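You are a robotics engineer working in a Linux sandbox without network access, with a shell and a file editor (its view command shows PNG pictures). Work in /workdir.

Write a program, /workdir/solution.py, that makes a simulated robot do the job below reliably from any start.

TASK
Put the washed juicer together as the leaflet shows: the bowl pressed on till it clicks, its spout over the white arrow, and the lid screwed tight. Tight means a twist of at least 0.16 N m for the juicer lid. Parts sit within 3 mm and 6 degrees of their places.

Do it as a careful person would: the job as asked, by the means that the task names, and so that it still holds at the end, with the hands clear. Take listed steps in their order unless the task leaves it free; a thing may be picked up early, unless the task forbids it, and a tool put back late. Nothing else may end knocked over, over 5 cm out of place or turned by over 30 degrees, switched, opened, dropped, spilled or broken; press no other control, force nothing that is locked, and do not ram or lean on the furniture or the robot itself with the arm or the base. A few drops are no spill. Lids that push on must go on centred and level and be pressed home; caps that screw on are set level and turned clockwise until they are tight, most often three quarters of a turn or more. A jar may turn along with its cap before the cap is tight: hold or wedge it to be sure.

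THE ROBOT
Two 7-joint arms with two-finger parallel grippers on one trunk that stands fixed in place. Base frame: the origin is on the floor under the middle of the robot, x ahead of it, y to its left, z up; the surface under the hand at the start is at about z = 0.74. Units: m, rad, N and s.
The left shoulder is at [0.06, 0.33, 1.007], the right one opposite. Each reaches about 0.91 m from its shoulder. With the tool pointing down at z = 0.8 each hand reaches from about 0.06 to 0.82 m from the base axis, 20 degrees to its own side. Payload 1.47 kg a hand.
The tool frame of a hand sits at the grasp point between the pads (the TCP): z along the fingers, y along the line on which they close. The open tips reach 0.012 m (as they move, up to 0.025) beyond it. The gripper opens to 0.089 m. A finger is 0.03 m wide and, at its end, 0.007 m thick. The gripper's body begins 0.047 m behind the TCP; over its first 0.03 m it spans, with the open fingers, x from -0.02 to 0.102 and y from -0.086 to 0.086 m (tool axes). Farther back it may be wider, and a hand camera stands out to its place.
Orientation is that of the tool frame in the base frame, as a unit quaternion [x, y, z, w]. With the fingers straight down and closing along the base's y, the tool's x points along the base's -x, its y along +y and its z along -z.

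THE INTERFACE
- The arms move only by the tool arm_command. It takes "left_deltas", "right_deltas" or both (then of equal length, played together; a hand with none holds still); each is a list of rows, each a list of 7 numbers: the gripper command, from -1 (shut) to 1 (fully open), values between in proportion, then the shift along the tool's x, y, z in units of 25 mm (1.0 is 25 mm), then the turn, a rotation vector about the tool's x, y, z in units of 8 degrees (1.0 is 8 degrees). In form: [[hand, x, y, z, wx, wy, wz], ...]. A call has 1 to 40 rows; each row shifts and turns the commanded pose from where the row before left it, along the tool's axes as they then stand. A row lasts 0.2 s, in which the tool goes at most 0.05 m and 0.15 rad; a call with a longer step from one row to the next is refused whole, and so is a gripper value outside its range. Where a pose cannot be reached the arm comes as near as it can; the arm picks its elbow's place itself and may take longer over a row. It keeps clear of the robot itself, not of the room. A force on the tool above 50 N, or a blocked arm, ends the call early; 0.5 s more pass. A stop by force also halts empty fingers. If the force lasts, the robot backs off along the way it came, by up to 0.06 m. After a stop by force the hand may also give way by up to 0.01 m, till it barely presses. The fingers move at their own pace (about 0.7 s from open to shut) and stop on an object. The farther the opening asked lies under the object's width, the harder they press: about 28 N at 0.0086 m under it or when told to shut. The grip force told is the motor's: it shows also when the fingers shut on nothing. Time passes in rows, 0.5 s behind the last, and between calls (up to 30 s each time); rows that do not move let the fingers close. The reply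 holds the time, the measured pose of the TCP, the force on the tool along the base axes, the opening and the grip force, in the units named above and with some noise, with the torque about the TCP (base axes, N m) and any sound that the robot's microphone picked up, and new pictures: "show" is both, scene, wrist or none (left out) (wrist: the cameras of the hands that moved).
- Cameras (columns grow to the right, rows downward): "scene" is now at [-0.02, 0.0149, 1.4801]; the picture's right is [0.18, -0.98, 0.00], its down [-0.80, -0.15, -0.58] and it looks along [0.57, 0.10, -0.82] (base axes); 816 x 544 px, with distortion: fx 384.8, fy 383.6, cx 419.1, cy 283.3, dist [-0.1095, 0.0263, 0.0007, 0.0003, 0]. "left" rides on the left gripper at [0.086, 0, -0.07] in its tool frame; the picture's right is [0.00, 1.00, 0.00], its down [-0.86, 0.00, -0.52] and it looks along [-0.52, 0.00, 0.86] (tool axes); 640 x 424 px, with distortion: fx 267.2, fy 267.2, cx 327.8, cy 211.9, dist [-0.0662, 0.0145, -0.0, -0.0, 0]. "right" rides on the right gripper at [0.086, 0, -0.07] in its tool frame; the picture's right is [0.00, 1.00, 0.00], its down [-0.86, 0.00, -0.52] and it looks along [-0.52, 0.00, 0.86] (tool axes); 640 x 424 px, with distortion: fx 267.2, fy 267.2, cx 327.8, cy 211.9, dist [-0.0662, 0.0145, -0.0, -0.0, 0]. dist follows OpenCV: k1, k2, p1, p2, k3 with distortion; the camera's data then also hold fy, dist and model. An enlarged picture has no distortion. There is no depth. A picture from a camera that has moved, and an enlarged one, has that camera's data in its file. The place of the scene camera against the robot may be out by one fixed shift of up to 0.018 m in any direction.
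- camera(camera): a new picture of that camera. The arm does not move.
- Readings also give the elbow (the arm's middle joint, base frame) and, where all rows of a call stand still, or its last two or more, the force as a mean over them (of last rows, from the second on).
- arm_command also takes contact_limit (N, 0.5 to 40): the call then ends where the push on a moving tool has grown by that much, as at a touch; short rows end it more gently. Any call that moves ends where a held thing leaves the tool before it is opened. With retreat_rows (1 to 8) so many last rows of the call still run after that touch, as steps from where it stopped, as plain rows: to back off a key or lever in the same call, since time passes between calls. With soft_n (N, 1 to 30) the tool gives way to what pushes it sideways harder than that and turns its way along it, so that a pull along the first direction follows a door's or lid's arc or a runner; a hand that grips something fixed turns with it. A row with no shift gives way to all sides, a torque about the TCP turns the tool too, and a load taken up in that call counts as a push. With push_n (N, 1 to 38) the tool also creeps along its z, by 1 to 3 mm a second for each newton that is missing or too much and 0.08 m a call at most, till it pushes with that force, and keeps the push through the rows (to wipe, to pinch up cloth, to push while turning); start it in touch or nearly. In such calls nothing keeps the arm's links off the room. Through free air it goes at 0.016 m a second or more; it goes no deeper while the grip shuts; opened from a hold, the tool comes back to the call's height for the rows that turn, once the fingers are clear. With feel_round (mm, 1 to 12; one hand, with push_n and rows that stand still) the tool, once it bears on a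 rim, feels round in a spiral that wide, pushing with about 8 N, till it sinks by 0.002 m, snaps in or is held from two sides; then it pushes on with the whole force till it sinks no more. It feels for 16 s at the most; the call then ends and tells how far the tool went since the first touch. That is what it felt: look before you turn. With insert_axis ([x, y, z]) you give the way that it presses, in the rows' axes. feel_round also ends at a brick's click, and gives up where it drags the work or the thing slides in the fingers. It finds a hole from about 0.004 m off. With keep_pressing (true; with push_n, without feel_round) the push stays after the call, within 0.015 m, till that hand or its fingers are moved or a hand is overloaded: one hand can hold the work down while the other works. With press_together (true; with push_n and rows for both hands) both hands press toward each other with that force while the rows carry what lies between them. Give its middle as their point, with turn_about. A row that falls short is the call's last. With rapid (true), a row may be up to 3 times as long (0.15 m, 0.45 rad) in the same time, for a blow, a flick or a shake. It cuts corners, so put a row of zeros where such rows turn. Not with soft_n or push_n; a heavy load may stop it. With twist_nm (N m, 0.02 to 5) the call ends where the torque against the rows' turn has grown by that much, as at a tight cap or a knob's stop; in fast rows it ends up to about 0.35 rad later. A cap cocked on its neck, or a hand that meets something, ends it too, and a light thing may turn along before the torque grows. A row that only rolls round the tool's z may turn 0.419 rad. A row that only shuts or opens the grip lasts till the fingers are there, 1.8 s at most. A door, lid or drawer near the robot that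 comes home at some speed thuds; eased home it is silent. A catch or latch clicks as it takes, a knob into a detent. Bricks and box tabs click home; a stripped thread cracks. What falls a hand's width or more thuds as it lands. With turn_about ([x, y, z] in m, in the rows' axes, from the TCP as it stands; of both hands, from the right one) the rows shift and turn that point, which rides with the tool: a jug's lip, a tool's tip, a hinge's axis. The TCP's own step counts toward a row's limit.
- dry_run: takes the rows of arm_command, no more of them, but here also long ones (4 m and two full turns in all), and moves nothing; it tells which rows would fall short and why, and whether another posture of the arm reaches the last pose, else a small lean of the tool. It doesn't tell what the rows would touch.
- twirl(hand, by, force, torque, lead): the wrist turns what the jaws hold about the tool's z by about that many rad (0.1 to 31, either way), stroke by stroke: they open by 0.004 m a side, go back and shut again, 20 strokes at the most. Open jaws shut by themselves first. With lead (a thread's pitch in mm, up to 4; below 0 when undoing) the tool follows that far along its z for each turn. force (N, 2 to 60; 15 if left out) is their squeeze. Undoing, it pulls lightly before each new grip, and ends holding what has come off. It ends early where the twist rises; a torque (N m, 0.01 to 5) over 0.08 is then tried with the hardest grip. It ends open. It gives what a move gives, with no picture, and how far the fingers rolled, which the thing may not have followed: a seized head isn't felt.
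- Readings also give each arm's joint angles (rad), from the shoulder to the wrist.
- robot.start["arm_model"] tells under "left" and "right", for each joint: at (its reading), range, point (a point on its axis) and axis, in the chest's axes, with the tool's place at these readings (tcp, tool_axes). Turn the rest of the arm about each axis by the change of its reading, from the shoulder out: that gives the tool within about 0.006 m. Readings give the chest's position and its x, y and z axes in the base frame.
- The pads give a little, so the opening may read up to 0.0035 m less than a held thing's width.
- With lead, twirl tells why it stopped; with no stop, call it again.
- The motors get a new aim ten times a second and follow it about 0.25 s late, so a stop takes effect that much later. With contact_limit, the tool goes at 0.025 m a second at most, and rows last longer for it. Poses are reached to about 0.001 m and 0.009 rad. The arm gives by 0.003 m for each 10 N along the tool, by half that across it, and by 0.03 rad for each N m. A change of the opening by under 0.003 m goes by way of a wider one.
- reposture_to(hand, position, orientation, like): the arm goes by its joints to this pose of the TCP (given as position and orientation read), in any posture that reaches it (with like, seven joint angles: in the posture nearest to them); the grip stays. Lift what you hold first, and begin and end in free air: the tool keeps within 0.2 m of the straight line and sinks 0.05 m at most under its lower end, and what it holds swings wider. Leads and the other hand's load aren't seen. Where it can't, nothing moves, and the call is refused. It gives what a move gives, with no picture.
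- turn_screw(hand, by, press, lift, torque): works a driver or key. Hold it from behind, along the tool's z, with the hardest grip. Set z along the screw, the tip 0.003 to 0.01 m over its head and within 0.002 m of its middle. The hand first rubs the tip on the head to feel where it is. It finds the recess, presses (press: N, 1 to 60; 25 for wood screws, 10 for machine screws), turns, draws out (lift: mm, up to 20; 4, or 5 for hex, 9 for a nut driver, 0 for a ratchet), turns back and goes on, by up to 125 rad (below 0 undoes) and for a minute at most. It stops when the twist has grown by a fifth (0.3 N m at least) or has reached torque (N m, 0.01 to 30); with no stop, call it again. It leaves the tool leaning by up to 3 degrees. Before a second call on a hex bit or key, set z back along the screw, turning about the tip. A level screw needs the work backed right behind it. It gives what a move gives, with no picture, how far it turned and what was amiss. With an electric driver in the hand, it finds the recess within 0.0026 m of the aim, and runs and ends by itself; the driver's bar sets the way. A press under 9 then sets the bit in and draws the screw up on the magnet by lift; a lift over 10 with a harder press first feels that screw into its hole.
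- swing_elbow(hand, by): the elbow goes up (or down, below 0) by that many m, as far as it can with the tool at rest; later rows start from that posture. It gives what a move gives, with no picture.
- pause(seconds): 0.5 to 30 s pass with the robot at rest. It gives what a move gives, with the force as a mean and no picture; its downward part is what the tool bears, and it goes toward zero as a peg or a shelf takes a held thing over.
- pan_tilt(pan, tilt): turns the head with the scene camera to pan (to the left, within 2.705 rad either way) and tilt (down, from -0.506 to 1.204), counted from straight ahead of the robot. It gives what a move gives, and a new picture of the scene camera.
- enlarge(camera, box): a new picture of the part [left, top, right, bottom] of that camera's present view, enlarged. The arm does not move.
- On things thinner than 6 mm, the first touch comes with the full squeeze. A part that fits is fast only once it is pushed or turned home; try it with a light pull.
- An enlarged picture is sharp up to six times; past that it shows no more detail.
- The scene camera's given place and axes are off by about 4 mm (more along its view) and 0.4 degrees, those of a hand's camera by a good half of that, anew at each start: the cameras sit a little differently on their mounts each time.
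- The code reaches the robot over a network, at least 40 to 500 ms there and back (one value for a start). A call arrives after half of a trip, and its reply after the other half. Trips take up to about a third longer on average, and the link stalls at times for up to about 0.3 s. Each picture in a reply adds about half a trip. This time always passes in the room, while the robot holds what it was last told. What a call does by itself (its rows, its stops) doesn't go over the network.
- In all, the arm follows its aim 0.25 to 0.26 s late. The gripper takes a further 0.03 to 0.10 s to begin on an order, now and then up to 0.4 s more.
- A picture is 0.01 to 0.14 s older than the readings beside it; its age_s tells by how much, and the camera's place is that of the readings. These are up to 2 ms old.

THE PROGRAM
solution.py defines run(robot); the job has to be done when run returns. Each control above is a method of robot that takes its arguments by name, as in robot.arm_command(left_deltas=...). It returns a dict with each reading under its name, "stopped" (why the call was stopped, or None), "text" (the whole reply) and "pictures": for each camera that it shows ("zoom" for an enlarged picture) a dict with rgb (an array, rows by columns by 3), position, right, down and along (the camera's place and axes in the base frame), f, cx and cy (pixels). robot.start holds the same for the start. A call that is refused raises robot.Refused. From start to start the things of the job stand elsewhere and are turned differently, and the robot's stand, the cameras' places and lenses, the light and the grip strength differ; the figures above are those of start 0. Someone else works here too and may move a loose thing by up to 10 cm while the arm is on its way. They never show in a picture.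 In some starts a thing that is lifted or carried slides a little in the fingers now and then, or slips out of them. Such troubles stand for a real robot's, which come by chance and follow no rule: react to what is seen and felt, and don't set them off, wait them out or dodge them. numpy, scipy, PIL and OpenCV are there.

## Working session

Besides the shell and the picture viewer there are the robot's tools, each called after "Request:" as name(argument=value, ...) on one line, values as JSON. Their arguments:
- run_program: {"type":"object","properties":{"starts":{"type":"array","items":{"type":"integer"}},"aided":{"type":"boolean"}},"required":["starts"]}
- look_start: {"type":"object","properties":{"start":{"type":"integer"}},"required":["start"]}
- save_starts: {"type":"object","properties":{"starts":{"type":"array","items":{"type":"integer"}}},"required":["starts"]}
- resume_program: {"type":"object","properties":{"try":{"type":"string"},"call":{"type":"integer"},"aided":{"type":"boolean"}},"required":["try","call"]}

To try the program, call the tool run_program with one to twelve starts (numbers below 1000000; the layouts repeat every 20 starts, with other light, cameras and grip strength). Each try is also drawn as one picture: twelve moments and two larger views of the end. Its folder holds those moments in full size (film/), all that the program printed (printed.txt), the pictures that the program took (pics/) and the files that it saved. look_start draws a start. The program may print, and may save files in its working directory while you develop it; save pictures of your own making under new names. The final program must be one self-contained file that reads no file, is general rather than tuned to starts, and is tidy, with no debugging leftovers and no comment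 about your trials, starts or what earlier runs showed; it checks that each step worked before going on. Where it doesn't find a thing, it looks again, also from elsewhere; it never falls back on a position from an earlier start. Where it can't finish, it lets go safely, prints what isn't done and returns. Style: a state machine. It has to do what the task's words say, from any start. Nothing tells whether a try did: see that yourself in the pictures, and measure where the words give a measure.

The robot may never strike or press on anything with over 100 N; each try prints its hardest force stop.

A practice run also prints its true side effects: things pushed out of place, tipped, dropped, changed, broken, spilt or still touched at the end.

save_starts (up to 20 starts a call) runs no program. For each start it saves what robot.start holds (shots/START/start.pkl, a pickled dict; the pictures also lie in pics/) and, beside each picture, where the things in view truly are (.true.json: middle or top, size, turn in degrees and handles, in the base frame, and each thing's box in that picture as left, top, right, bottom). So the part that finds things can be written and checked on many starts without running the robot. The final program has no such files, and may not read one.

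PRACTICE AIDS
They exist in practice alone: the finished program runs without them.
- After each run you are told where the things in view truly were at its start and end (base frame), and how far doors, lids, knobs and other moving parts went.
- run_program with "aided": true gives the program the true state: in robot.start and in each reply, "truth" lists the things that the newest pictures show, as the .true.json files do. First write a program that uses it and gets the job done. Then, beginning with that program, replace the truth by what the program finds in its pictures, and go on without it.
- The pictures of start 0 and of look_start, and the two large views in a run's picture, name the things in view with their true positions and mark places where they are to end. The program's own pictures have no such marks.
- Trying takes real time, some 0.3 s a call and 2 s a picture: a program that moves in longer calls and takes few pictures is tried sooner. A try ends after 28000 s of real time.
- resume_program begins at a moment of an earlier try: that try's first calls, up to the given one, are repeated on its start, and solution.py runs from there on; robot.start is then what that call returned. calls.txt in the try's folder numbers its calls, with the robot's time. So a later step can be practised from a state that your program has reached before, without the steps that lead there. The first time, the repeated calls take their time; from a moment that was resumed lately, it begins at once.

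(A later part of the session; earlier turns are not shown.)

Request:
resume_program(try="066_start208", call=189, aided=true)

```text
start 208: the program ran to its end; ended at 334 s after 3 calls; force stops 0; side effects: none; picture: runs/067_start208/film.png
truly, at the start (base frame, m): juicer sieve middle [0.724, -0.13, 0.771], turned -138.0 degrees; juicer auger middle [0.486, 0.028, 0.773], turned -110.0 degrees; juicer pusher middle [0.513, -0.194, 0.773], turned 114.0 degrees; juicer bowl middle [0.698, 0.261, 0.772], turned -30.0 degrees; juicer lid middle [0.525, 0.229, 0.782], turned 93.0 degrees; blue bottle hood middle [0.515, 0.415, 0.762], turned 90.0 degrees; pink bottle hood middle [0.605, 0.415, 0.762], turned 90.0 degrees; juicer motor middle [0.62, 0.025, 0.802], turned -90.0 degrees; yellow bottle collar middle [0.505, 0.505, 0.751], turned 90.0 degrees
truly, at the end (base frame, m): juicer sieve middle [0.62, 0.026, 0.87], turned -121.0 degrees; juicer auger middle [0.62, 0.025, 0.877], turned -93.0 degrees; juicer pusher middle [0.513, -0.194, 0.773], turned 114.0 degrees; juicer bowl middle [0.598, 0.015, 0.857], turned -91.0 degrees; juicer lid middle [0.62, 0.025, 0.922], turned 84.0 degrees; juicer motor middle [0.62, 0.025, 0.802], turned -90.0 degrees; filter seal middle [0.58, -0.765, 0.76], turned 90.0 degrees; mineral cartridge middle [0.655, -0.625, 0.785], turned 90.0 degrees; juicer leaflet middle [0.929, 0.041, 0.873], turned -87.0 degrees; blue bottle hood middle [0.515, 0.415, 0.762], turned 90.0 degrees; pink bottle hood middle [0.605, 0.415, 0.762], turned 90.0 degrees; filter seal middle [0.58, -0.84, 0.76], turned 90.0 degrees; seal board middle [0.58, -0.84, 0.749], turned -90.0 degrees; sediment cartridge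 middle [0.705, -0.555, 0.785], turned 90.0 degrees
left width 0.0434 torque [-0.01, 0.0, 0.28] force [-0.5, -0.8, 0.2] at [0.6204, 0.0249, 0.9474]
juicer sieve [0.62, 0.026, 0.87] tilt 0
juicer auger [0.62, 0.025, 0.877] tilt 0
juicer pusher [0.513, -0.194, 0.773] tilt 0
juicer bowl [0.598, 0.015, 0.857] tilt 0
juicer lid [0.62, 0.025, 0.922] tilt 0
juicer motor [0.62, 0.025, 0.802] tilt 0
juicer leaflet [0.929, 0.041, 0.873] tilt 0
```

Request:
resume_program(try="066_start205", call=145, aided=true)

```text
start 205: the program ran to its end; ended at 291 s after 3 calls; force stops 0; side effects: jc lid is still touched; picture: runs/068_start205/film.png
truly, at the start (base frame, m): juicer sieve middle [0.657, -0.291, 0.771], turned -168.0 degrees; juicer auger middle [0.776, -0.072, 0.773], turned -39.0 degrees; juicer pusher middle [0.48, -0.142, 0.773], turned -170.0 degrees; juicer bowl middle [0.688, 0.098, 0.772], turned 174.0 degrees; juicer lid middle [0.511, 0.055, 0.782], turned 82.0 degrees; juicer motor middle [0.62, -0.125, 0.802], turned -90.0 degrees; blue bottle hood middle [0.515, 0.265, 0.762], turned 90.0 degrees; pink bottle hood middle [0.605, 0.265, 0.762], turned 90.0 degrees; yellow bottle collar middle [0.505, 0.355, 0.751], turned 90.0 degrees
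truly, at the end (base frame, m): juicer sieve middle [0.62, -0.125, 0.87], turned -152.0 degrees; juicer pusher middle [0.48, -0.142, 0.773], turned -170.0 degrees; juicer bowl middle [0.599, -0.136, 0.857], turned -90.0 degrees; juicer lid middle [0.62, -0.125, 0.922], turned 59.0 degrees; juicer motor middle [0.62, -0.125, 0.802], turned -90.0 degrees; juicer leaflet middle [0.953, -0.106, 0.873], turned -95.0 degrees; pink bottle hood middle [0.605, 0.265, 0.762], turned 90.0 degrees; yellow bottle hood middle [0.695, 0.265, 0.762], turned 90.0 degrees; blue bottle hood middle [0.515, 0.265, 0.762], turned 90.0 degrees
left width 0.0212 torque [0.03, -0.03, 0.02] force [0.2, -0.3, -0.3] at [0.3599, 0.6201, 1.0601]
juicer sieve [0.62, -0.125, 0.87] tilt 0
juicer auger [0.62, -0.124, 0.877] tilt 0
juicer pusher [0.48, -0.142, 0.773] tilt 0
juicer bowl [0.599, -0.136, 0.857] tilt 0
juicer lid [0.62, -0.125, 0.922] tilt 0
juicer motor [0.62, -0.125, 0.802] tilt 0
juicer leaflet [0.953, -0.106, 0.873] tilt 0
```

Request:
resume_program(try="066_start206", call=144, aided=true)

```text
start 206: the program ran to its end; ended at 277 s after 3 calls; force stops 0; side effects: jc lid is still touched; picture: runs/069_start206/film.png
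truly, at the start (base frame, m): juicer sieve middle [0.693, -0.131, 0.771], turned -23.0 degrees; juicer auger middle [0.479, -0.031, 0.773], turned 4.0 degrees; juicer pusher middle [0.438, 0.072, 0.773], turned -86.0 degrees; juicer bowl middle [0.709, 0.289, 0.772], turned -70.0 degrees; juicer lid middle [0.469, 0.28, 0.782], turned 139.0 degrees; juicer motor middle [0.62, 0.025, 0.802], turned -90.0 degrees; blue bottle hood middle [0.515, 0.415, 0.762], turned 90.0 degrees; pink bottle hood middle [0.605, 0.415, 0.762], turned 90.0 degrees
truly, at the end (base frame, m): juicer sieve middle [0.62, 0.024, 0.87], turned -38.0 degrees; juicer auger middle [0.62, 0.025, 0.877], turned 87.0 degrees; juicer pusher middle [0.438, 0.072, 0.773], turned -86.0 degrees; juicer bowl middle [0.599, 0.014, 0.857], turned -90.0 degrees; juicer lid middle [0.62, 0.025, 0.922], turned 114.0 degrees; juicer motor middle [0.62, 0.025, 0.802], turned -90.0 degrees; juicer leaflet middle [0.944, 0.053, 0.873], turned -93.0 degrees; pink bottle hood middle [0.605, 0.415, 0.762], turned 90.0 degrees; yellow bottle hood middle [0.695, 0.415, 0.762], turned 90.0 degrees; blue bottle hood middle [0.515, 0.415, 0.762], turned 90.0 degrees
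right width 0.0235 torque [0.0, -0.01, -0.01] force [-0.3, -0.7, -0.2] at [0.3599, -0.6198, 1.06]
juicer sieve [0.62, 0.024, 0.87] tilt 0
juicer auger [0.62, 0.025, 0.877] tilt 0
juicer pusher [0.438, 0.072, 0.773] tilt 0
juicer bowl [0.599, 0.014, 0.857] tilt 0
juicer lid [0.62, 0.025, 0.922] tilt 0
juicer motor [0.62, 0.025, 0.802] tilt 0
juicer leaflet [0.944, 0.053, 0.873] tilt 0
```

Request:
resume_program(try="066_start207", call=145, aided=true)

```text
start 207: the program ran to its end; ended at 330 s after 3 calls; force stops 0; side effects: jc lid is still touched; picture: runs/070_start207/film.png
truly, at the start (base frame, m): juicer sieve middle [0.625, -0.177, 0.771], turned 44.0 degrees; juicer auger middle [0.406, 0.008, 0.773], turned 43.0 degrees; juicer pusher middle [0.495, -0.214, 0.773], turned 85.0 degrees; juicer bowl middle [0.658, 0.227, 0.772], turned 81.0 degrees; juicer lid middle [0.449, 0.2, 0.782], turned -61.0 degrees; juicer motor middle [0.57, -0.025, 0.802], turned -90.0 degrees; blue bottle hood middle [0.465, 0.365, 0.762], turned 90.0 degrees; pink bottle hood middle [0.555, 0.365, 0.762], turned 90.0 degrees; yellow bottle hood middle [0.645, 0.365, 0.762], turned 90.0 degrees; yellow bottle collar middle [0.455, 0.455, 0.751], turned 90.0 degrees; blue bottle collar middle [0.545, 0.455, 0.751], turned 90.0 degrees
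truly, at the end (base frame, m): juicer sieve middle [0.571, -0.025, 0.87], turned 61.0 degrees; juicer auger middle [0.57, -0.025, 0.877], turned 152.0 degrees; juicer pusher middle [0.495, -0.214, 0.773], turned 85.0 degrees; juicer bowl middle [0.549, -0.036, 0.857], turned -89.0 degrees; juicer lid middle [0.57, -0.025, 0.922], turned -70.0 degrees; juicer motor middle [0.57, -0.025, 0.802], turned -90.0 degrees; juicer leaflet middle [0.873, -0.066, 0.873], turned -87.0 degrees; pink bottle hood middle [0.555, 0.365, 0.762], turned 90.0 degrees; yellow bottle hood middle [0.645, 0.365, 0.762], turned 90.0 degrees; blue bottle hood middle [0.465, 0.365, 0.762], turned 90.0 degrees
right width 0.0224 torque [-0.04, -0.02, 0.02] force [-0.1, -0.6, -0.2] at [0.3602, -0.6199, 1.0601]
juicer sieve [0.571, -0.025, 0.87] tilt 0
juicer auger [0.57, -0.025, 0.877] tilt 0
juicer pusher [0.495, -0.214, 0.773] tilt 0
juicer bowl [0.549, -0.036, 0.857] tilt 0
juicer lid [0.57, -0.025, 0.922] tilt 0
juicer motor [0.57, -0.025, 0.802] tilt 0
juicer leaflet [0.873, -0.066, 0.873] tilt 0
```

Request:
resume_program(try="066_start209", call=150, aided=true)

```text
start 209: the program ran to its end; ended at 272 s after 3 calls; force stops 0; side effects: jc lid is still touched; picture: runs/071_start209/film.png
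truly, at the start (base frame, m): juicer sieve middle [0.706, -0.227, 0.771], turned -85.0 degrees; juicer auger middle [0.471, -0.232, 0.773], turned 14.0 degrees; juicer pusher middle [0.6, -0.243, 0.773], turned 114.0 degrees; juicer bowl middle [0.673, 0.127, 0.772], turned 75.0 degrees; juicer lid middle [0.444, 0.061, 0.782], turned -139.0 degrees
truly, at the end (base frame, m): juicer sieve middle [0.62, -0.076, 0.87], turned -72.0 degrees; juicer pusher middle [0.6, -0.243, 0.773], turned 114.0 degrees; juicer bowl middle [0.599, -0.086, 0.857], turned -89.0 degrees; juicer lid middle [0.62, -0.075, 0.922], turned 170.0 degrees; juicer motor middle [0.62, -0.075, 0.803], turned -90.0 degrees; juicer leaflet middle [0.891, -0.006, 0.873], turned -86.0 degrees; pink bottle hood middle [0.605, 0.315, 0.762], turned 90.0 degrees; yellow bottle hood middle [0.695, 0.315, 0.762], turned 90.0 degrees; yellow bottle collar middle [0.505, 0.405, 0.751], turned 90.0 degrees; blue bottle hood middle [0.515, 0.315, 0.762], turned 90.0 degrees
left width 0.0209 torque [0.0, -0.04, -0.04] force [-0.8, 0.1, 0.4] at [0.3603, 0.6197, 1.0598]
juicer sieve [0.62, -0.076, 0.87] tilt 0
juicer auger [0.62, -0.074, 0.877] tilt 0
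juicer pusher [0.6, -0.243, 0.773] tilt 0
juicer bowl [0.599, -0.086, 0.857] tilt 0
juicer lid [0.62, -0.075, 0.922] tilt 0
juicer motor [0.62, -0.075, 0.803] tilt 0
juicer leaflet [0.891, -0.006, 0.873] tilt 0
```

Request:
resume_program(try="066_start210", call=143, aided=true)

```text
start 210: the program ran to its end; ended at 259 s after 3 calls; force stops 0; side effects: jc lid is still touched; picture: runs/072_start210/film.png
truly, at the start (base frame, m): juicer sieve middle [0.674, -0.123, 0.771], turned 60.0 degrees; juicer auger middle [0.532, -0.122, 0.773], turned -97.0 degrees; juicer pusher middle [0.547, -0.196, 0.773], turned 83.0 degrees; juicer bowl middle [0.655, 0.212, 0.772], turned 11.0 degrees; juicer lid middle [0.453, 0.048, 0.782], turned 108.0 degrees
truly, at the end (base frame, m): juicer sieve middle [0.621, 0.025, 0.87], turned 43.0 degrees; juicer auger middle [0.62, 0.026, 0.877], turned -148.0 degrees; juicer pusher middle [0.547, -0.196, 0.773], turned 83.0 degrees; juicer bowl middle [0.599, 0.014, 0.857], turned -90.0 degrees; juicer lid middle [0.62, 0.025, 0.922], turned 144.0 degrees; juicer motor middle [0.62, 0.025, 0.802], turned -90.0 degrees; juicer leaflet middle [0.947, 0.065, 0.873], turned -94.0 degrees; pink bottle hood middle [0.605, 0.415, 0.762], turned 90.0 degrees; yellow bottle hood middle [0.695, 0.415, 0.762], turned 90.0 degrees; blue bottle hood middle [0.515, 0.415, 0.762], turned 90.0 degrees
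right width 0.0321 torque [-0.02, 0.01, -0.04] force [0.6, -0.6, 0.0] at [0.36, -0.62, 1.0603]
juicer sieve [0.621, 0.025, 0.87] tilt 0
juicer auger [0.62, 0.026, 0.877] tilt 0
juicer pusher [0.547, -0.196, 0.773] tilt 0
juicer bowl [0.599, 0.014, 0.857] tilt 0
juicer lid [0.62, 0.025, 0.922] tilt 0
juicer motor [0.62, 0.025, 0.802] tilt 0
juicer leaflet [0.947, 0.065, 0.873] tilt 0
```

Request:
resume_program(try="066_start211", call=174, aided=true)

```text
start 211: the program ran to its end; ended at 336 s after 3 calls; force stops 0; side effects: jc lid is still touched; picture: runs/073_start211/film.png
truly, at the start (base frame, m): juicer sieve middle [0.768, -0.221, 0.771], turned -52.0 degrees; juicer auger middle [0.635, -0.236, 0.773], turned -121.0 degrees; juicer pusher middle [0.537, -0.085, 0.773], turned 112.0 degrees; juicer bowl middle [0.706, 0.184, 0.772], turned 178.0 degrees; juicer lid middle [0.516, 0.08, 0.782], turned -93.0 degrees
truly, at the end (base frame, m): juicer sieve middle [0.669, -0.075, 0.87], turned -50.0 degrees; juicer pusher middle [0.537, -0.085, 0.773], turned 112.0 degrees; juicer bowl middle [0.649, -0.086, 0.857], turned -89.0 degrees; juicer lid middle [0.67, -0.075, 0.922], turned -99.0 degrees; juicer motor middle [0.67, -0.075, 0.802], turned -90.0 degrees; juicer leaflet middle [0.963, -0.009, 0.873], turned -90.0 degrees; pink bottle hood middle [0.655, 0.315, 0.762], turned 90.0 degrees; yellow bottle hood middle [0.745, 0.315, 0.762], turned 90.0 degrees; blue bottle hood middle [0.565, 0.315, 0.762], turned 90.0 degrees
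left width 0.0209 torque [0.01, 0.02, -0.02] force [0.2, -0.6, 0.3] at [0.3601, 0.62, 1.0598]
juicer sieve [0.669, -0.075, 0.87] tilt 0
juicer auger [0.67, -0.074, 0.877] tilt 0
juicer pusher [0.537, -0.085, 0.773] tilt 0
juicer bowl [0.649, -0.086, 0.857] tilt 0
juicer lid [0.67, -0.075, 0.922] tilt 0
juicer motor [0.67, -0.075, 0.803] tilt 0
juicer leaflet [0.963, -0.009, 0.873] tilt 0
```

Request:
resume_program(try="066_start212", call=149, aided=true)

```text
start 212: the program ran to its end; ended at 330 s after 3 calls; force stops 0; side effects: jc lid is still touched; picture: runs/074_start212/film.png
truly, at the start (base frame, m): juicer sieve middle [0.685, -0.149, 0.771], turned -51.0 degrees; juicer auger middle [0.512, -0.168, 0.773], turned 129.0 degrees; juicer pusher middle [0.498, -0.052, 0.773], turned 42.0 degrees; juicer bowl middle [0.723, 0.172, 0.772], turned -93.0 degrees; juicer lid middle [0.51, 0.182, 0.782], turned 165.0 degrees; juicer motor middle [0.62, 0.025, 0.802], turned -90.0 degrees
truly, at the end (base frame, m): juicer sieve middle [0.62, 0.024, 0.87], turned -66.0 degrees; juicer auger middle [0.62, 0.025, 0.877], turned 92.0 degrees; juicer pusher middle [0.498, -0.052, 0.773], turned 42.0 degrees; juicer bowl middle [0.599, 0.014, 0.857], turned -90.0 degrees; juicer lid middle [0.62, 0.025, 0.922], turned 142.0 degrees; juicer motor middle [0.62, 0.025, 0.802], turned -90.0 degrees; juicer leaflet middle [0.951, 0.051, 0.873], turned -95.0 degrees; pink bottle hood middle [0.605, 0.415, 0.762], turned 90.0 degrees; yellow bottle hood middle [0.695, 0.415, 0.762], turned 90.0 degrees; blue bottle hood middle [0.515, 0.415, 0.762], turned 90.0 degrees
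right width 0.0319 torque [0.01, -0.04, 0.0] force [-0.7, -0.8, 0.2] at [0.3602, -0.6199, 1.0598]
juicer sieve [0.62, 0.024, 0.87] tilt 0
juicer auger [0.62, 0.025, 0.877] tilt 0
juicer pusher [0.498, -0.052, 0.773] tilt 0
juicer bowl [0.599, 0.014, 0.857] tilt 0
juicer lid [0.62, 0.025, 0.922] tilt 0
juicer motor [0.62, 0.025, 0.802] tilt 0
juicer leaflet [0.951, 0.051, 0.873] tilt 0
```

Request:
resume_program(try="066_start213", call=146, aided=true)

```text
start 213: the program ran to its end; ended at 271 s after 3 calls; force stops 0; side effects: jc lid is still touched; picture: runs/075_start213/film.png
truly, at the start (base frame, m): juicer sieve middle [0.726, -0.136, 0.771], turned -161.0 degrees; juicer auger middle [0.74, 0.086, 0.773], turned 157.0 degrees; juicer pusher middle [0.561, -0.143, 0.773], turned -19.0 degrees; juicer bowl middle [0.544, 0.252, 0.772], turned 111.0 degrees; juicer lid middle [0.436, -0.068, 0.782], turned -35.0 degrees
truly, at the end (base frame, m): juicer sieve middle [0.62, 0.026, 0.87], turned -145.0 degrees; juicer auger middle [0.62, 0.025, 0.877], turned -152.0 degrees; juicer pusher middle [0.561, -0.143, 0.773], turned -19.0 degrees; juicer bowl middle [0.599, 0.014, 0.857], turned -90.0 degrees; juicer lid middle [0.62, 0.025, 0.922], turned -12.0 degrees; juicer motor middle [0.62, 0.025, 0.802], turned -90.0 degrees; juicer leaflet middle [0.951, 0.087, 0.873], turned -89.0 degrees; pink bottle hood middle [0.605, 0.415, 0.762], turned 90.0 degrees; yellow bottle hood middle [0.695, 0.415, 0.762], turned 90.0 degrees; blue bottle hood middle [0.515, 0.415, 0.762], turned 90.0 degrees
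right width 0.0229 torque [0.0, -0.03, -0.02] force [0.1, 0.7, -0.8] at [0.3599, -0.6198, 1.0601]
juicer sieve [0.62, 0.026, 0.87] tilt 0
juicer auger [0.62, 0.025, 0.877] tilt 0
juicer pusher [0.561, -0.143, 0.773] tilt 0
juicer bowl [0.599, 0.014, 0.857] tilt 0
juicer lid [0.62, 0.025, 0.922] tilt 0
juicer motor [0.62, 0.025, 0.802] tilt 0
juicer leaflet [0.951, 0.087, 0.873] tilt 0
```

Request:
resume_program(try="066_start214", call=156, aided=true)

```text
start 214: the program ran to its end; ended at 295 s after 3 calls; force stops 0; side effects: jc lid is still touched; picture: runs/076_start214/film.png
truly, at the start (base frame, m): juicer sieve middle [0.7, -0.126, 0.771], turned 95.0 degrees; juicer auger middle [0.448, -0.184, 0.773], turned -107.0 degrees; juicer pusher middle [0.703, -0.225, 0.773], turned -114.0 degrees; juicer bowl middle [0.661, 0.148, 0.772], turned 7.0 degrees; juicer lid middle [0.486, 0.128, 0.782], turned -37.0 degrees; juicer motor middle [0.57, -0.075, 0.802], turned -90.0 degrees; blue bottle hood middle [0.465, 0.315, 0.762], turned 90.0 degrees; pink bottle hood middle [0.555, 0.315, 0.762], turned 90.0 degrees
truly, at the end (base frame, m): juicer sieve middle [0.569, -0.074, 0.87], turned 63.0 degrees; juicer auger middle [0.57, -0.075, 0.877], turned -90.0 degrees; juicer pusher middle [0.703, -0.225, 0.773], turned -114.0 degrees; juicer bowl middle [0.549, -0.086, 0.857], turned -89.0 degrees; juicer lid middle [0.57, -0.075, 0.922], turned -48.0 degrees; juicer motor middle [0.57, -0.075, 0.802], turned -90.0 degrees; juicer leaflet middle [0.886, -0.072, 0.873], turned -96.0 degrees; pink bottle hood middle [0.555, 0.315, 0.762], turned 90.0 degrees; yellow bottle hood middle [0.645, 0.315, 0.762], turned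 90.0 degrees; blue bottle hood middle [0.465, 0.315, 0.762], turned 90.0 degrees
right width 0.0321 torque [0.04, 0.0, -0.01] force [-0.4, 0.1, 0.0] at [0.3601, -0.6199, 1.0598]
juicer sieve [0.569, -0.074, 0.87] tilt 0
juicer auger [0.57, -0.075, 0.877] tilt 0
juicer pusher [0.703, -0.225, 0.773] tilt 0
juicer bowl [0.549, -0.086, 0.857] tilt 0
juicer lid [0.57, -0.075, 0.922] tilt 0
juicer motor [0.57, -0.075, 0.802] tilt 0
juicer leaflet [0.886, -0.072, 0.873] tilt 0
```

Request:
resume_program(try="066_start215", call=145, aided=true)

```text
start 215: the program ran to its end; ended at 273 s after 3 calls; force stops 0; side effects: jc lid is still touched; picture: runs/077_start215/film.png
truly, at the start (base frame, m): juicer sieve middle [0.628, -0.066, 0.771], turned 17.0 degrees; juicer auger middle [0.745, 0.012, 0.773], turned -56.0 degrees; juicer pusher middle [0.493, -0.013, 0.773], turned 2.0 degrees; juicer bowl middle [0.641, 0.336, 0.772], turned 174.0 degrees; juicer lid middle [0.473, 0.218, 0.782], turned -86.0 degrees; juicer motor middle [0.62, 0.075, 0.802], turned -90.0 degrees; blue bottle hood middle [0.515, 0.465, 0.762], turned 90.0 degrees; pink bottle hood middle [0.605, 0.465, 0.762], turned 90.0 degrees
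truly, at the end (base frame, m): juicer sieve middle [0.62, 0.076, 0.87], turned -43.0 degrees; juicer auger middle [0.619, 0.075, 0.877], turned -91.0 degrees; juicer pusher middle [0.493, -0.013, 0.773], turned 2.0 degrees; juicer bowl middle [0.599, 0.064, 0.857], turned -90.0 degrees; juicer lid middle [0.62, 0.075, 0.922], turned -98.0 degrees; juicer motor middle [0.62, 0.075, 0.802], turned -90.0 degrees; juicer leaflet middle [0.911, 0.075, 0.873], turned -89.0 degrees; pink bottle hood middle [0.605, 0.465, 0.762], turned 90.0 degrees; yellow bottle hood middle [0.695, 0.465, 0.762], turned 90.0 degrees; blue bottle hood middle [0.515, 0.465, 0.762], turned 90.0 degrees
right width 0.0322 torque [0.01, -0.02, 0.02] force [-0.4, 0.3, 0.5] at [0.36, -0.6198, 1.0599]
juicer sieve [0.62, 0.076, 0.87] tilt 0
juicer auger [0.619, 0.075, 0.877] tilt 0
juicer pusher [0.493, -0.013, 0.773] tilt 0
juicer bowl [0.599, 0.064, 0.857] tilt 0
juicer lid [0.62, 0.075, 0.922] tilt 0
juicer motor [0.62, 0.075, 0.802] tilt 0
juicer leaflet [0.911, 0.075, 0.873] tilt 0
```

Request:
resume_program(try="066_start216", call=145, aided=true)

```text
start 216: the program ran to its end; ended at 282 s after 3 calls; force stops 0; side effects: jc lid is still touched; picture: runs/078_start216/film.png
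truly, at the start (base frame, m): juicer sieve middle [0.683, -0.185, 0.771], turned -147.0 degrees; juicer auger middle [0.726, -0.061, 0.773], turned 122.0 degrees; juicer pusher middle [0.418, -0.096, 0.773], turned 23.0 degrees; juicer bowl middle [0.648, 0.183, 0.772], turned -151.0 degrees; juicer lid middle [0.425, 0.114, 0.782], turned -95.0 degrees; juicer motor middle [0.57, -0.025, 0.802], turned -90.0 degrees; blue bottle hood middle [0.465, 0.365, 0.762], turned 90.0 degrees; pink bottle hood middle [0.555, 0.365, 0.762], turned 90.0 degrees
truly, at the end (base frame, m): juicer sieve middle [0.57, -0.025, 0.87], turned -134.0 degrees; juicer auger middle [0.57, -0.024, 0.877], turned 92.0 degrees; juicer pusher middle [0.418, -0.096, 0.773], turned 23.0 degrees; juicer bowl middle [0.548, -0.035, 0.857], turned -92.0 degrees; juicer lid middle [0.57, -0.025, 0.922], turned -89.0 degrees; juicer motor middle [0.57, -0.025, 0.802], turned -90.0 degrees; juicer leaflet middle [0.912, -0.04, 0.873], turned -88.0 degrees; pink bottle hood middle [0.555, 0.365, 0.762], turned 90.0 degrees; yellow bottle hood middle [0.645, 0.365, 0.762], turned 90.0 degrees; blue bottle hood middle [0.465, 0.365, 0.762], turned 90.0 degrees
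right width 0.032 torque [0.0, 0.02, 0.0] force [-0.8, -0.4, -0.2] at [0.3601, -0.6196, 1.0596]
juicer sieve [0.57, -0.025, 0.87] tilt 0
juicer auger [0.57, -0.024, 0.877] tilt 0
juicer pusher [0.418, -0.096, 0.773] tilt 0
juicer bowl [0.548, -0.035, 0.857] tilt 0
juicer lid [0.57, -0.025, 0.922] tilt 0
juicer motor [0.57, -0.025, 0.802] tilt 0
juicer leaflet [0.912, -0.04, 0.873] tilt 0
```

```bash
cd /workdir; cat > solution.py <<'EOF'
def run(robot):
    s=robot.start
    side='left' if s['left_position'][0]>s['right_position'][0] else 'right'
    print('LID HAND',side,'width',s[side+'_grip_width'],'torque',s[side+'_wrist_torque'],'force',s[side+'_force'],'at',s[side+'_position'])
EOF
```

```text
(no output)
```

Request:
resume_program(try="066_start216", call=145)

```text
start 216: the program ran to its end; ended at 278 s after 0 calls; force stops 0; side effects: jc lid is still touched; picture: runs/079_start216/film.png
truly, at the start (base frame, m): juicer sieve middle [0.683, -0.185, 0.771], turned -147.0 degrees; juicer auger middle [0.726, -0.061, 0.773], turned 122.0 degrees; juicer pusher middle [0.418, -0.096, 0.773], turned 23.0 degrees; juicer bowl middle [0.648, 0.183, 0.772], turned -151.0 degrees; juicer lid middle [0.425, 0.114, 0.782], turned -95.0 degrees; juicer motor middle [0.57, -0.025, 0.802], turned -90.0 degrees; blue bottle hood middle [0.465, 0.365, 0.762], turned 90.0 degrees; pink bottle hood middle [0.555, 0.365, 0.762], turned 90.0 degrees
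truly, at the end (base frame, m): juicer sieve middle [0.57, -0.025, 0.87], turned -134.0 degrees; juicer pusher middle [0.418, -0.096, 0.773], turned 23.0 degrees; juicer bowl middle [0.548, -0.035, 0.857], turned -92.0 degrees; juicer lid middle [0.57, -0.025, 0.922], turned -89.0 degrees; juicer motor middle [0.57, -0.025, 0.802], turned -90.0 degrees; juicer leaflet middle [0.912, -0.04, 0.873], turned -88.0 degrees; mineral cartridge middle [0.605, -0.675, 0.785], turned 90.0 degrees; filter seal middle [0.53, -0.815, 0.76], turned 90.0 degrees; sediment cartridge middle [0.655, -0.605, 0.785], turned 90.0 degrees; pink bottle hood middle [0.555, 0.365, 0.762], turned 90.0 degrees; yellow bottle hood middle [0.645, 0.365, 0.762], turned 90.0 degrees; filter seal middle [0.53, -0.89, 0.76], turned 90.0 degrees; blue bottle hood middle [0.465, 0.365, 0.762], turned 90.0 degrees; seal board middle [0.53, -0.89, 0.749], turned -90.0 degrees
LID HAND left width 0.0446 torque [-0.02, 0.03, 0.29] force [0.4, -0.2, -0.9] at [0.5707, -0.0252, 0.9491]
```

Request:
resume_program(try="066_start215", call=145)

```text
start 215: the program ran to its end; ended at 269 s after 0 calls; force stops 0; side effects: jc lid is still touched; picture: runs/080_start215/film.png
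truly, at the start (base frame, m): juicer sieve middle [0.628, -0.066, 0.771], turned 17.0 degrees; juicer auger middle [0.745, 0.012, 0.773], turned -56.0 degrees; juicer pusher middle [0.493, -0.013, 0.773], turned 2.0 degrees; juicer bowl middle [0.641, 0.336, 0.772], turned 174.0 degrees; juicer lid middle [0.473, 0.218, 0.782], turned -86.0 degrees; juicer motor middle [0.62, 0.075, 0.802], turned -90.0 degrees; blue bottle hood middle [0.515, 0.465, 0.762], turned 90.0 degrees; pink bottle hood middle [0.605, 0.465, 0.762], turned 90.0 degrees
truly, at the end (base frame, m): juicer sieve middle [0.62, 0.076, 0.87], turned -43.0 degrees; juicer pusher middle [0.493, -0.013, 0.773], turned 2.0 degrees; juicer bowl middle [0.599, 0.064, 0.857], turned -90.0 degrees; juicer lid middle [0.62, 0.075, 0.922], turned -98.0 degrees; juicer motor middle [0.62, 0.075, 0.802], turned -90.0 degrees; juicer leaflet middle [0.911, 0.075, 0.873], turned -89.0 degrees; filter seal middle [0.58, -0.715, 0.76], turned 90.0 degrees; mineral cartridge middle [0.655, -0.575, 0.785], turned 90.0 degrees; filter seal middle [0.58, -0.79, 0.76], turned 90.0 degrees; seal board middle [0.58, -0.79, 0.749], turned -90.0 degrees; pink bottle hood middle [0.605, 0.465, 0.762], turned 90.0 degrees; yellow bottle hood middle [0.695, 0.465, 0.762], turned 90.0 degrees; blue bottle hood middle [0.515, 0.465, 0.762], turned 90.0 degrees; filter seal middle [0.58, -0.865, 0.76], turned 90.0 degrees
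LID HAND left width 0.0439 torque [0.02, -0.02, 0.28] force [0.2, -0.4, 0.2] at [0.6207, 0.0747, 0.9484]
```

Request:
resume_program(try="066_start214", call=156)

```text
start 214: the program ran to its end; ended at 291 s after 0 calls; force stops 0; side effects: jc lid is still touched; picture: runs/081_start214/film.png
truly, at the start (base frame, m): juicer sieve middle [0.7, -0.126, 0.771], turned 95.0 degrees; juicer auger middle [0.448, -0.184, 0.773], turned -107.0 degrees; juicer pusher middle [0.703, -0.225, 0.773], turned -114.0 degrees; juicer bowl middle [0.661, 0.148, 0.772], turned 7.0 degrees; juicer lid middle [0.486, 0.128, 0.782], turned -37.0 degrees; juicer motor middle [0.57, -0.075, 0.802], turned -90.0 degrees; blue bottle hood middle [0.465, 0.315, 0.762], turned 90.0 degrees; pink bottle hood middle [0.555, 0.315, 0.762], turned 90.0 degrees
truly, at the end (base frame, m): juicer sieve middle [0.569, -0.074, 0.87], turned 63.0 degrees; juicer pusher middle [0.703, -0.225, 0.773], turned -114.0 degrees; juicer bowl middle [0.549, -0.086, 0.857], turned -89.0 degrees; juicer lid middle [0.57, -0.075, 0.922], turned -48.0 degrees; juicer motor middle [0.57, -0.075, 0.802], turned -90.0 degrees; juicer leaflet middle [0.886, -0.072, 0.873], turned -96.0 degrees; mineral cartridge middle [0.605, -0.725, 0.785], turned 90.0 degrees; sediment cartridge middle [0.655, -0.655, 0.785], turned 90.0 degrees; filter seal middle [0.53, -0.865, 0.76], turned 90.0 degrees; pink bottle hood middle [0.555, 0.315, 0.762], turned 90.0 degrees; yellow bottle hood middle [0.645, 0.315, 0.762], turned 90.0 degrees; blue bottle hood middle [0.465, 0.315, 0.762], turned 90.0 degrees
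LID HAND left width 0.0443 torque [-0.01, -0.03, 0.26] force [-1.1, 2.6, -0.2] at [0.5698, -0.0745, 0.9493]
```

Request:
resume_program(try="066_start213", call=146)

```text
start 213: the program ran to its end; ended at 267 s after 0 calls; force stops 0; side effects: jc lid is still touched; picture: runs/082_start213/film.png
truly, at the start (base frame, m): juicer sieve middle [0.726, -0.136, 0.771], turned -161.0 degrees; juicer auger middle [0.74, 0.086, 0.773], turned 157.0 degrees; juicer pusher middle [0.561, -0.143, 0.773], turned -19.0 degrees; juicer bowl middle [0.544, 0.252, 0.772], turned 111.0 degrees; juicer lid middle [0.436, -0.068, 0.782], turned -35.0 degrees
truly, at the end (base frame, m): juicer sieve middle [0.62, 0.026, 0.87], turned -145.0 degrees; juicer pusher middle [0.561, -0.143, 0.773], turned -19.0 degrees; juicer bowl middle [0.599, 0.014, 0.857], turned -90.0 degrees; juicer lid middle [0.62, 0.025, 0.922], turned -12.0 degrees; juicer motor middle [0.62, 0.025, 0.802], turned -90.0 degrees; juicer leaflet middle [0.951, 0.087, 0.873], turned -89.0 degrees; filter seal middle [0.58, -0.765, 0.76], turned 90.0 degrees; mineral cartridge middle [0.655, -0.625, 0.785], turned 90.0 degrees; pink bottle hood middle [0.605, 0.415, 0.762], turned 90.0 degrees; filter seal middle [0.58, -0.84, 0.76], turned 90.0 degrees; yellow bottle hood middle [0.695, 0.415, 0.762], turned 90.0 degrees; seal board middle [0.58, -0.84, 0.749], turned -90.0 degrees; blue bottle hood middle [0.515, 0.415, 0.762], turned 90.0 degrees; sediment cartridge middle [0.705, -0.555, 0.785], turned 90.0 degrees
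LID HAND left width 0.0436 torque [0.01, 0.01, 0.25] force [-2.9, 0.9, -0.6] at [0.6216, 0.0244, 0.9494]
```

Request:
resume_program(try="066_start212", call=149)

```text
start 212: the program ran to its end; ended at 325 s after 0 calls; force stops 0; side effects: jc lid is still touched; picture: runs/083_start212/film.png
truly, at the start (base frame, m): juicer sieve middle [0.685, -0.149, 0.771], turned -51.0 degrees; juicer auger middle [0.512, -0.168, 0.773], turned 129.0 degrees; juicer pusher middle [0.498, -0.052, 0.773], turned 42.0 degrees; juicer bowl middle [0.723, 0.172, 0.772], turned -93.0 degrees; juicer lid middle [0.51, 0.182, 0.782], turned 165.0 degrees; juicer motor middle [0.62, 0.025, 0.802], turned -90.0 degrees
truly, at the end (base frame, m): juicer sieve middle [0.62, 0.024, 0.87], turned -66.0 degrees; juicer pusher middle [0.498, -0.052, 0.773], turned 42.0 degrees; juicer bowl middle [0.599, 0.014, 0.857], turned -90.0 degrees; juicer lid middle [0.62, 0.025, 0.922], turned 142.0 degrees; juicer motor middle [0.62, 0.025, 0.802], turned -90.0 degrees; juicer leaflet middle [0.951, 0.051, 0.873], turned -95.0 degrees; filter seal middle [0.58, -0.765, 0.76], turned 90.0 degrees; mineral cartridge middle [0.655, -0.625, 0.785], turned 90.0 degrees; filter seal middle [0.58, -0.84, 0.76], turned 90.0 degrees; pink bottle hood middle [0.605, 0.415, 0.762], turned 90.0 degrees; yellow bottle hood middle [0.695, 0.415, 0.762], turned 90.0 degrees; seal board middle [0.58, -0.84, 0.749], turned -90.0 degrees; sediment cartridge middle [0.705, -0.555, 0.785], turned 90.0 degrees; blue bottle hood middle [0.515, 0.415, 0.762], turned 90.0 degrees
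LID HAND left width 0.0437 torque [0.01, -0.02, 0.32] force [0.1, -2.6, -0.6] at [0.6211, 0.0234, 0.9501]
```

Request:
resume_program(try="066_start211", call=174)

```text
start 211: the program ran to its end; ended at 332 s after 0 calls; force stops 0; side effects: jc lid is still touched; picture: runs/084_start211/film.png
truly, at the start (base frame, m): juicer sieve middle [0.768, -0.221, 0.771], turned -52.0 degrees; juicer auger middle [0.635, -0.236, 0.773], turned -121.0 degrees; juicer pusher middle [0.537, -0.085, 0.773], turned 112.0 degrees; juicer bowl middle [0.706, 0.184, 0.772], turned 178.0 degrees; juicer lid middle [0.516, 0.08, 0.782], turned -93.0 degrees
truly, at the end (base frame, m): juicer sieve middle [0.669, -0.075, 0.87], turned -50.0 degrees; juicer pusher middle [0.537, -0.085, 0.773], turned 112.0 degrees; juicer bowl middle [0.649, -0.086, 0.857], turned -89.0 degrees; juicer lid middle [0.67, -0.075, 0.922], turned -99.0 degrees; juicer motor middle [0.67, -0.075, 0.802], turned -90.0 degrees; juicer leaflet middle [0.963, -0.009, 0.873], turned -90.0 degrees; yellow bottle collar middle [0.555, 0.405, 0.751], turned 90.0 degrees; pink bottle hood middle [0.655, 0.315, 0.762], turned 90.0 degrees; yellow bottle hood middle [0.745, 0.315, 0.762], turned 90.0 degrees; blue baby bottle middle [0.565, 0.925, 0.8], turned -130.0 degrees; blue bottle hood middle [0.565, 0.315, 0.762], turned 90.0 degrees
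LID HAND right width 0.0436 torque [-0.01, -0.01, 0.3] force [3.7, 1.1, 0.2] at [0.6686, -0.0758, 0.9543]
```

Request:
resume_program(try="066_start210", call=143)

```text
start 210: the program ran to its end; ended at 255 s after 0 calls; force stops 0; side effects: jc lid is still touched; picture: runs/085_start210/film.png
truly, at the start (base frame, m): juicer sieve middle [0.674, -0.123, 0.771], turned 60.0 degrees; juicer auger middle [0.532, -0.122, 0.773], turned -97.0 degrees; juicer pusher middle [0.547, -0.196, 0.773], turned 83.0 degrees; juicer bowl middle [0.655, 0.212, 0.772], turned 11.0 degrees; juicer lid middle [0.453, 0.048, 0.782], turned 108.0 degrees
truly, at the end (base frame, m): juicer sieve middle [0.621, 0.025, 0.87], turned 43.0 degrees; juicer auger middle [0.62, 0.026, 0.877], turned -148.0 degrees; juicer pusher middle [0.547, -0.196, 0.773], turned 83.0 degrees; juicer bowl middle [0.599, 0.014, 0.857], turned -90.0 degrees; juicer lid middle [0.62, 0.025, 0.922], turned 144.0 degrees; juicer motor middle [0.62, 0.025, 0.802], turned -90.0 degrees; juicer leaflet middle [0.947, 0.065, 0.873], turned -94.0 degrees; filter seal middle [0.58, -0.765, 0.76], turned 90.0 degrees; mineral cartridge middle [0.655, -0.625, 0.785], turned 90.0 degrees; pink bottle hood middle [0.605, 0.415, 0.762], turned 90.0 degrees; filter seal middle [0.58, -0.84, 0.76], turned 90.0 degrees; yellow bottle hood middle [0.695, 0.415, 0.762], turned 90.0 degrees; blue bottle hood middle [0.515, 0.415, 0.762], turned 90.0 degrees; seal board middle [0.58, -0.84, 0.749], turned -90.0 degrees; sediment cartridge middle [0.705, -0.555, 0.785], turned 90.0 degrees
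LID HAND left width 0.0433 torque [0.0, -0.02, 0.26] force [-0.3, -0.4, 0.4] at [0.6193, 0.0255, 0.9474]
```

Request:
resume_program(try="066_start209", call=150)

```text
start 209: the program ran to its end; ended at 268 s after 0 calls; force stops 0; side effects: jc lid is still touched; picture: runs/086_start209/film.png
truly, at the start (base frame, m): juicer sieve middle [0.706, -0.227, 0.771], turned -85.0 degrees; juicer auger middle [0.471, -0.232, 0.773], turned 14.0 degrees; juicer pusher middle [0.6, -0.243, 0.773], turned 114.0 degrees; juicer bowl middle [0.673, 0.127, 0.772], turned 75.0 degrees; juicer lid middle [0.444, 0.061, 0.782], turned -139.0 degrees
truly, at the end (base frame, m): juicer sieve middle [0.62, -0.076, 0.87], turned -72.0 degrees; juicer auger middle [0.62, -0.074, 0.877], turned 32.0 degrees; juicer pusher middle [0.6, -0.243, 0.773], turned 114.0 degrees; juicer bowl middle [0.599, -0.086, 0.857], turned -89.0 degrees; juicer lid middle [0.62, -0.075, 0.922], turned 170.0 degrees; juicer motor middle [0.62, -0.075, 0.802], turned -90.0 degrees; juicer leaflet middle [0.891, -0.006, 0.873], turned -86.0 degrees; yellow bottle collar middle [0.505, 0.405, 0.751], turned 90.0 degrees; baby bottle caddy middle [0.645, 0.625, 0.76], turned -90.0 degrees; blue baby bottle middle [0.515, 0.925, 0.8], turned -130.0 degrees; pink bottle hood middle [0.605, 0.315, 0.762], turned 90.0 degrees; yellow bottle hood middle [0.695, 0.315, 0.762], turned 90.0 degrees; blue bottle collar middle [0.595, 0.405, 0.751], turned 90.0 degrees; blue bottle hood middle [0.515, 0.315, 0.762], turned 90.0 degrees
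LID HAND right width 0.0436 torque [-0.09, 0.08, 0.25] force [3.2, 1.2, -0.2] at [0.6191, -0.0755, 0.9514]
```

Request:
resume_program(try="066_start207", call=145)

```text
start 207: the program ran to its end; ended at 325 s after 0 calls; force stops 0; side effects: jc lid is still touched; picture: runs/087_start207/film.png
truly, at the start (base frame, m): juicer sieve middle [0.625, -0.177, 0.771], turned 44.0 degrees; juicer auger middle [0.406, 0.008, 0.773], turned 43.0 degrees; juicer pusher middle [0.495, -0.214, 0.773], turned 85.0 degrees; juicer bowl middle [0.658, 0.227, 0.772], turned 81.0 degrees; juicer lid middle [0.449, 0.2, 0.782], turned -61.0 degrees; juicer motor middle [0.57, -0.025, 0.802], turned -90.0 degrees; blue bottle hood middle [0.465, 0.365, 0.762], turned 90.0 degrees; pink bottle hood middle [0.555, 0.365, 0.762], turned 90.0 degrees; yellow bottle hood middle [0.645, 0.365, 0.762], turned 90.0 degrees; yellow bottle collar middle [0.455, 0.455, 0.751], turned 90.0 degrees; blue bottle collar middle [0.545, 0.455, 0.751], turned 90.0 degrees
truly, at the end (base frame, m): juicer sieve middle [0.571, -0.025, 0.87], turned 61.0 degrees; juicer auger middle [0.57, -0.025, 0.877], turned 152.0 degrees; juicer pusher middle [0.495, -0.214, 0.773], turned 85.0 degrees; juicer bowl middle [0.549, -0.036, 0.857], turned -89.0 degrees; juicer lid middle [0.57, -0.025, 0.922], turned -70.0 degrees; juicer motor middle [0.57, -0.025, 0.802], turned -90.0 degrees; juicer leaflet middle [0.873, -0.066, 0.873], turned -87.0 degrees; mineral cartridge middle [0.605, -0.675, 0.785], turned 90.0 degrees; filter seal middle [0.53, -0.815, 0.76], turned 90.0 degrees; sediment cartridge middle [0.655, -0.605, 0.785], turned 90.0 degrees; pink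 bottle hood middle [0.555, 0.365, 0.762], turned 90.0 degrees; yellow bottle hood middle [0.645, 0.365, 0.762], turned 90.0 degrees; filter seal middle [0.53, -0.89, 0.76], turned 90.0 degrees; blue bottle hood middle [0.465, 0.365, 0.762], turned 90.0 degrees; seal board middle [0.53, -0.89, 0.749], turned -90.0 degrees
LID HAND left width 0.0436 torque [0.0, 0.01, 0.28] force [-0.1, 0.1, -0.2] at [0.5696, -0.0246, 0.947]
```

Request:
resume_program(try="066_start206", call=144)

```text
start 206: the program ran to its end; ended at 273 s after 0 calls; force stops 0; side effects: jc lid is still touched; picture: runs/088_start206/film.png
truly, at the start (base frame, m): juicer sieve middle [0.693, -0.131, 0.771], turned -23.0 degrees; juicer auger middle [0.479, -0.031, 0.773], turned 4.0 degrees; juicer pusher middle [0.438, 0.072, 0.773], turned -86.0 degrees; juicer bowl middle [0.709, 0.289, 0.772], turned -70.0 degrees; juicer lid middle [0.469, 0.28, 0.782], turned 139.0 degrees; juicer motor middle [0.62, 0.025, 0.802], turned -90.0 degrees; blue bottle hood middle [0.515, 0.415, 0.762], turned 90.0 degrees; pink bottle hood middle [0.605, 0.415, 0.762], turned 90.0 degrees
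truly, at the end (base frame, m): juicer sieve middle [0.62, 0.024, 0.87], turned -38.0 degrees; juicer auger middle [0.62, 0.025, 0.877], turned 87.0 degrees; juicer pusher middle [0.438, 0.072, 0.773], turned -86.0 degrees; juicer bowl middle [0.599, 0.014, 0.857], turned -90.0 degrees; juicer lid middle [0.62, 0.025, 0.922], turned 114.0 degrees; juicer motor middle [0.62, 0.025, 0.802], turned -90.0 degrees; juicer leaflet middle [0.944, 0.053, 0.873], turned -93.0 degrees; filter seal middle [0.58, -0.765, 0.76], turned 90.0 degrees; mineral cartridge middle [0.655, -0.625, 0.785], turned 90.0 degrees; pink bottle hood middle [0.605, 0.415, 0.762], turned 90.0 degrees; filter seal middle [0.58, -0.84, 0.76], turned 90.0 degrees; yellow bottle hood middle [0.695, 0.415, 0.762], turned 90.0 degrees; seal board middle [0.58, -0.84, 0.749], turned -90.0 degrees; blue bottle hood middle [0.515, 0.415, 0.762], turned 90.0 degrees; sediment cartridge middle [0.705, -0.555, 0.785], turned 90.0 degrees
LID HAND left width 0.0436 torque [0.02, -0.01, 0.3] force [-2.3, 1.2, 0.5] at [0.6198, 0.0256, 0.9494]
```

Request:
resume_program(try="066_start205", call=145)

```text
start 205: the program ran to its end; ended at 287 s after 0 calls; force stops 0; side effects: jc lid is still touched; picture: runs/089_start205/film.png
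truly, at the start (base frame, m): juicer sieve middle [0.657, -0.291, 0.771], turned -168.0 degrees; juicer auger middle [0.776, -0.072, 0.773], turned -39.0 degrees; juicer pusher middle [0.48, -0.142, 0.773], turned -170.0 degrees; juicer bowl middle [0.688, 0.098, 0.772], turned 174.0 degrees; juicer lid middle [0.511, 0.055, 0.782], turned 82.0 degrees; juicer motor middle [0.62, -0.125, 0.802], turned -90.0 degrees; blue bottle hood middle [0.515, 0.265, 0.762], turned 90.0 degrees; pink bottle hood middle [0.605, 0.265, 0.762], turned 90.0 degrees; yellow bottle collar middle [0.505, 0.355, 0.751], turned 90.0 degrees
truly, at the end (base frame, m): juicer sieve middle [0.62, -0.125, 0.87], turned -152.0 degrees; juicer auger middle [0.62, -0.124, 0.877], turned 32.0 degrees; juicer pusher middle [0.48, -0.142, 0.773], turned -170.0 degrees; juicer bowl middle [0.599, -0.136, 0.857], turned -90.0 degrees; juicer lid middle [0.62, -0.125, 0.922], turned 59.0 degrees; juicer motor middle [0.62, -0.125, 0.802], turned -90.0 degrees; juicer leaflet middle [0.953, -0.106, 0.873], turned -95.0 degrees; blue baby bottle middle [0.515, 0.875, 0.8], turned -130.0 degrees; baby bottle caddy middle [0.645, 0.575, 0.76], turned -90.0 degrees; pink baby bottle middle [0.6, 0.875, 0.8], turned 90.0 degrees; pink bottle hood middle [0.605, 0.265, 0.762], turned 90.0 degrees; yellow bottle collar middle [0.505, 0.355, 0.751], turned 90.0 degrees; yellow bottle hood middle [0.695, 0.265, 0.762], turned 90.0 degrees; blue bottle hood middle [0.515, 0.265, 0.762], turned 90.0 degrees
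LID HAND right width 0.0433 torque [0.24, 0.03, 0.33] force [2.3, -0.2, 0.7] at [0.6191, -0.1248, 0.9498]
```

```bash
cd /workdir; cp dev/good_066.py solution.py; md5sum solution.py runs/066_start205/solution.py
```

```text
b8a3ad45620139d9ce2c9a4a7d64b263  solution.py
b8a3ad45620139d9ce2c9a4a7d64b263  runs/066_start205/solution.py
```

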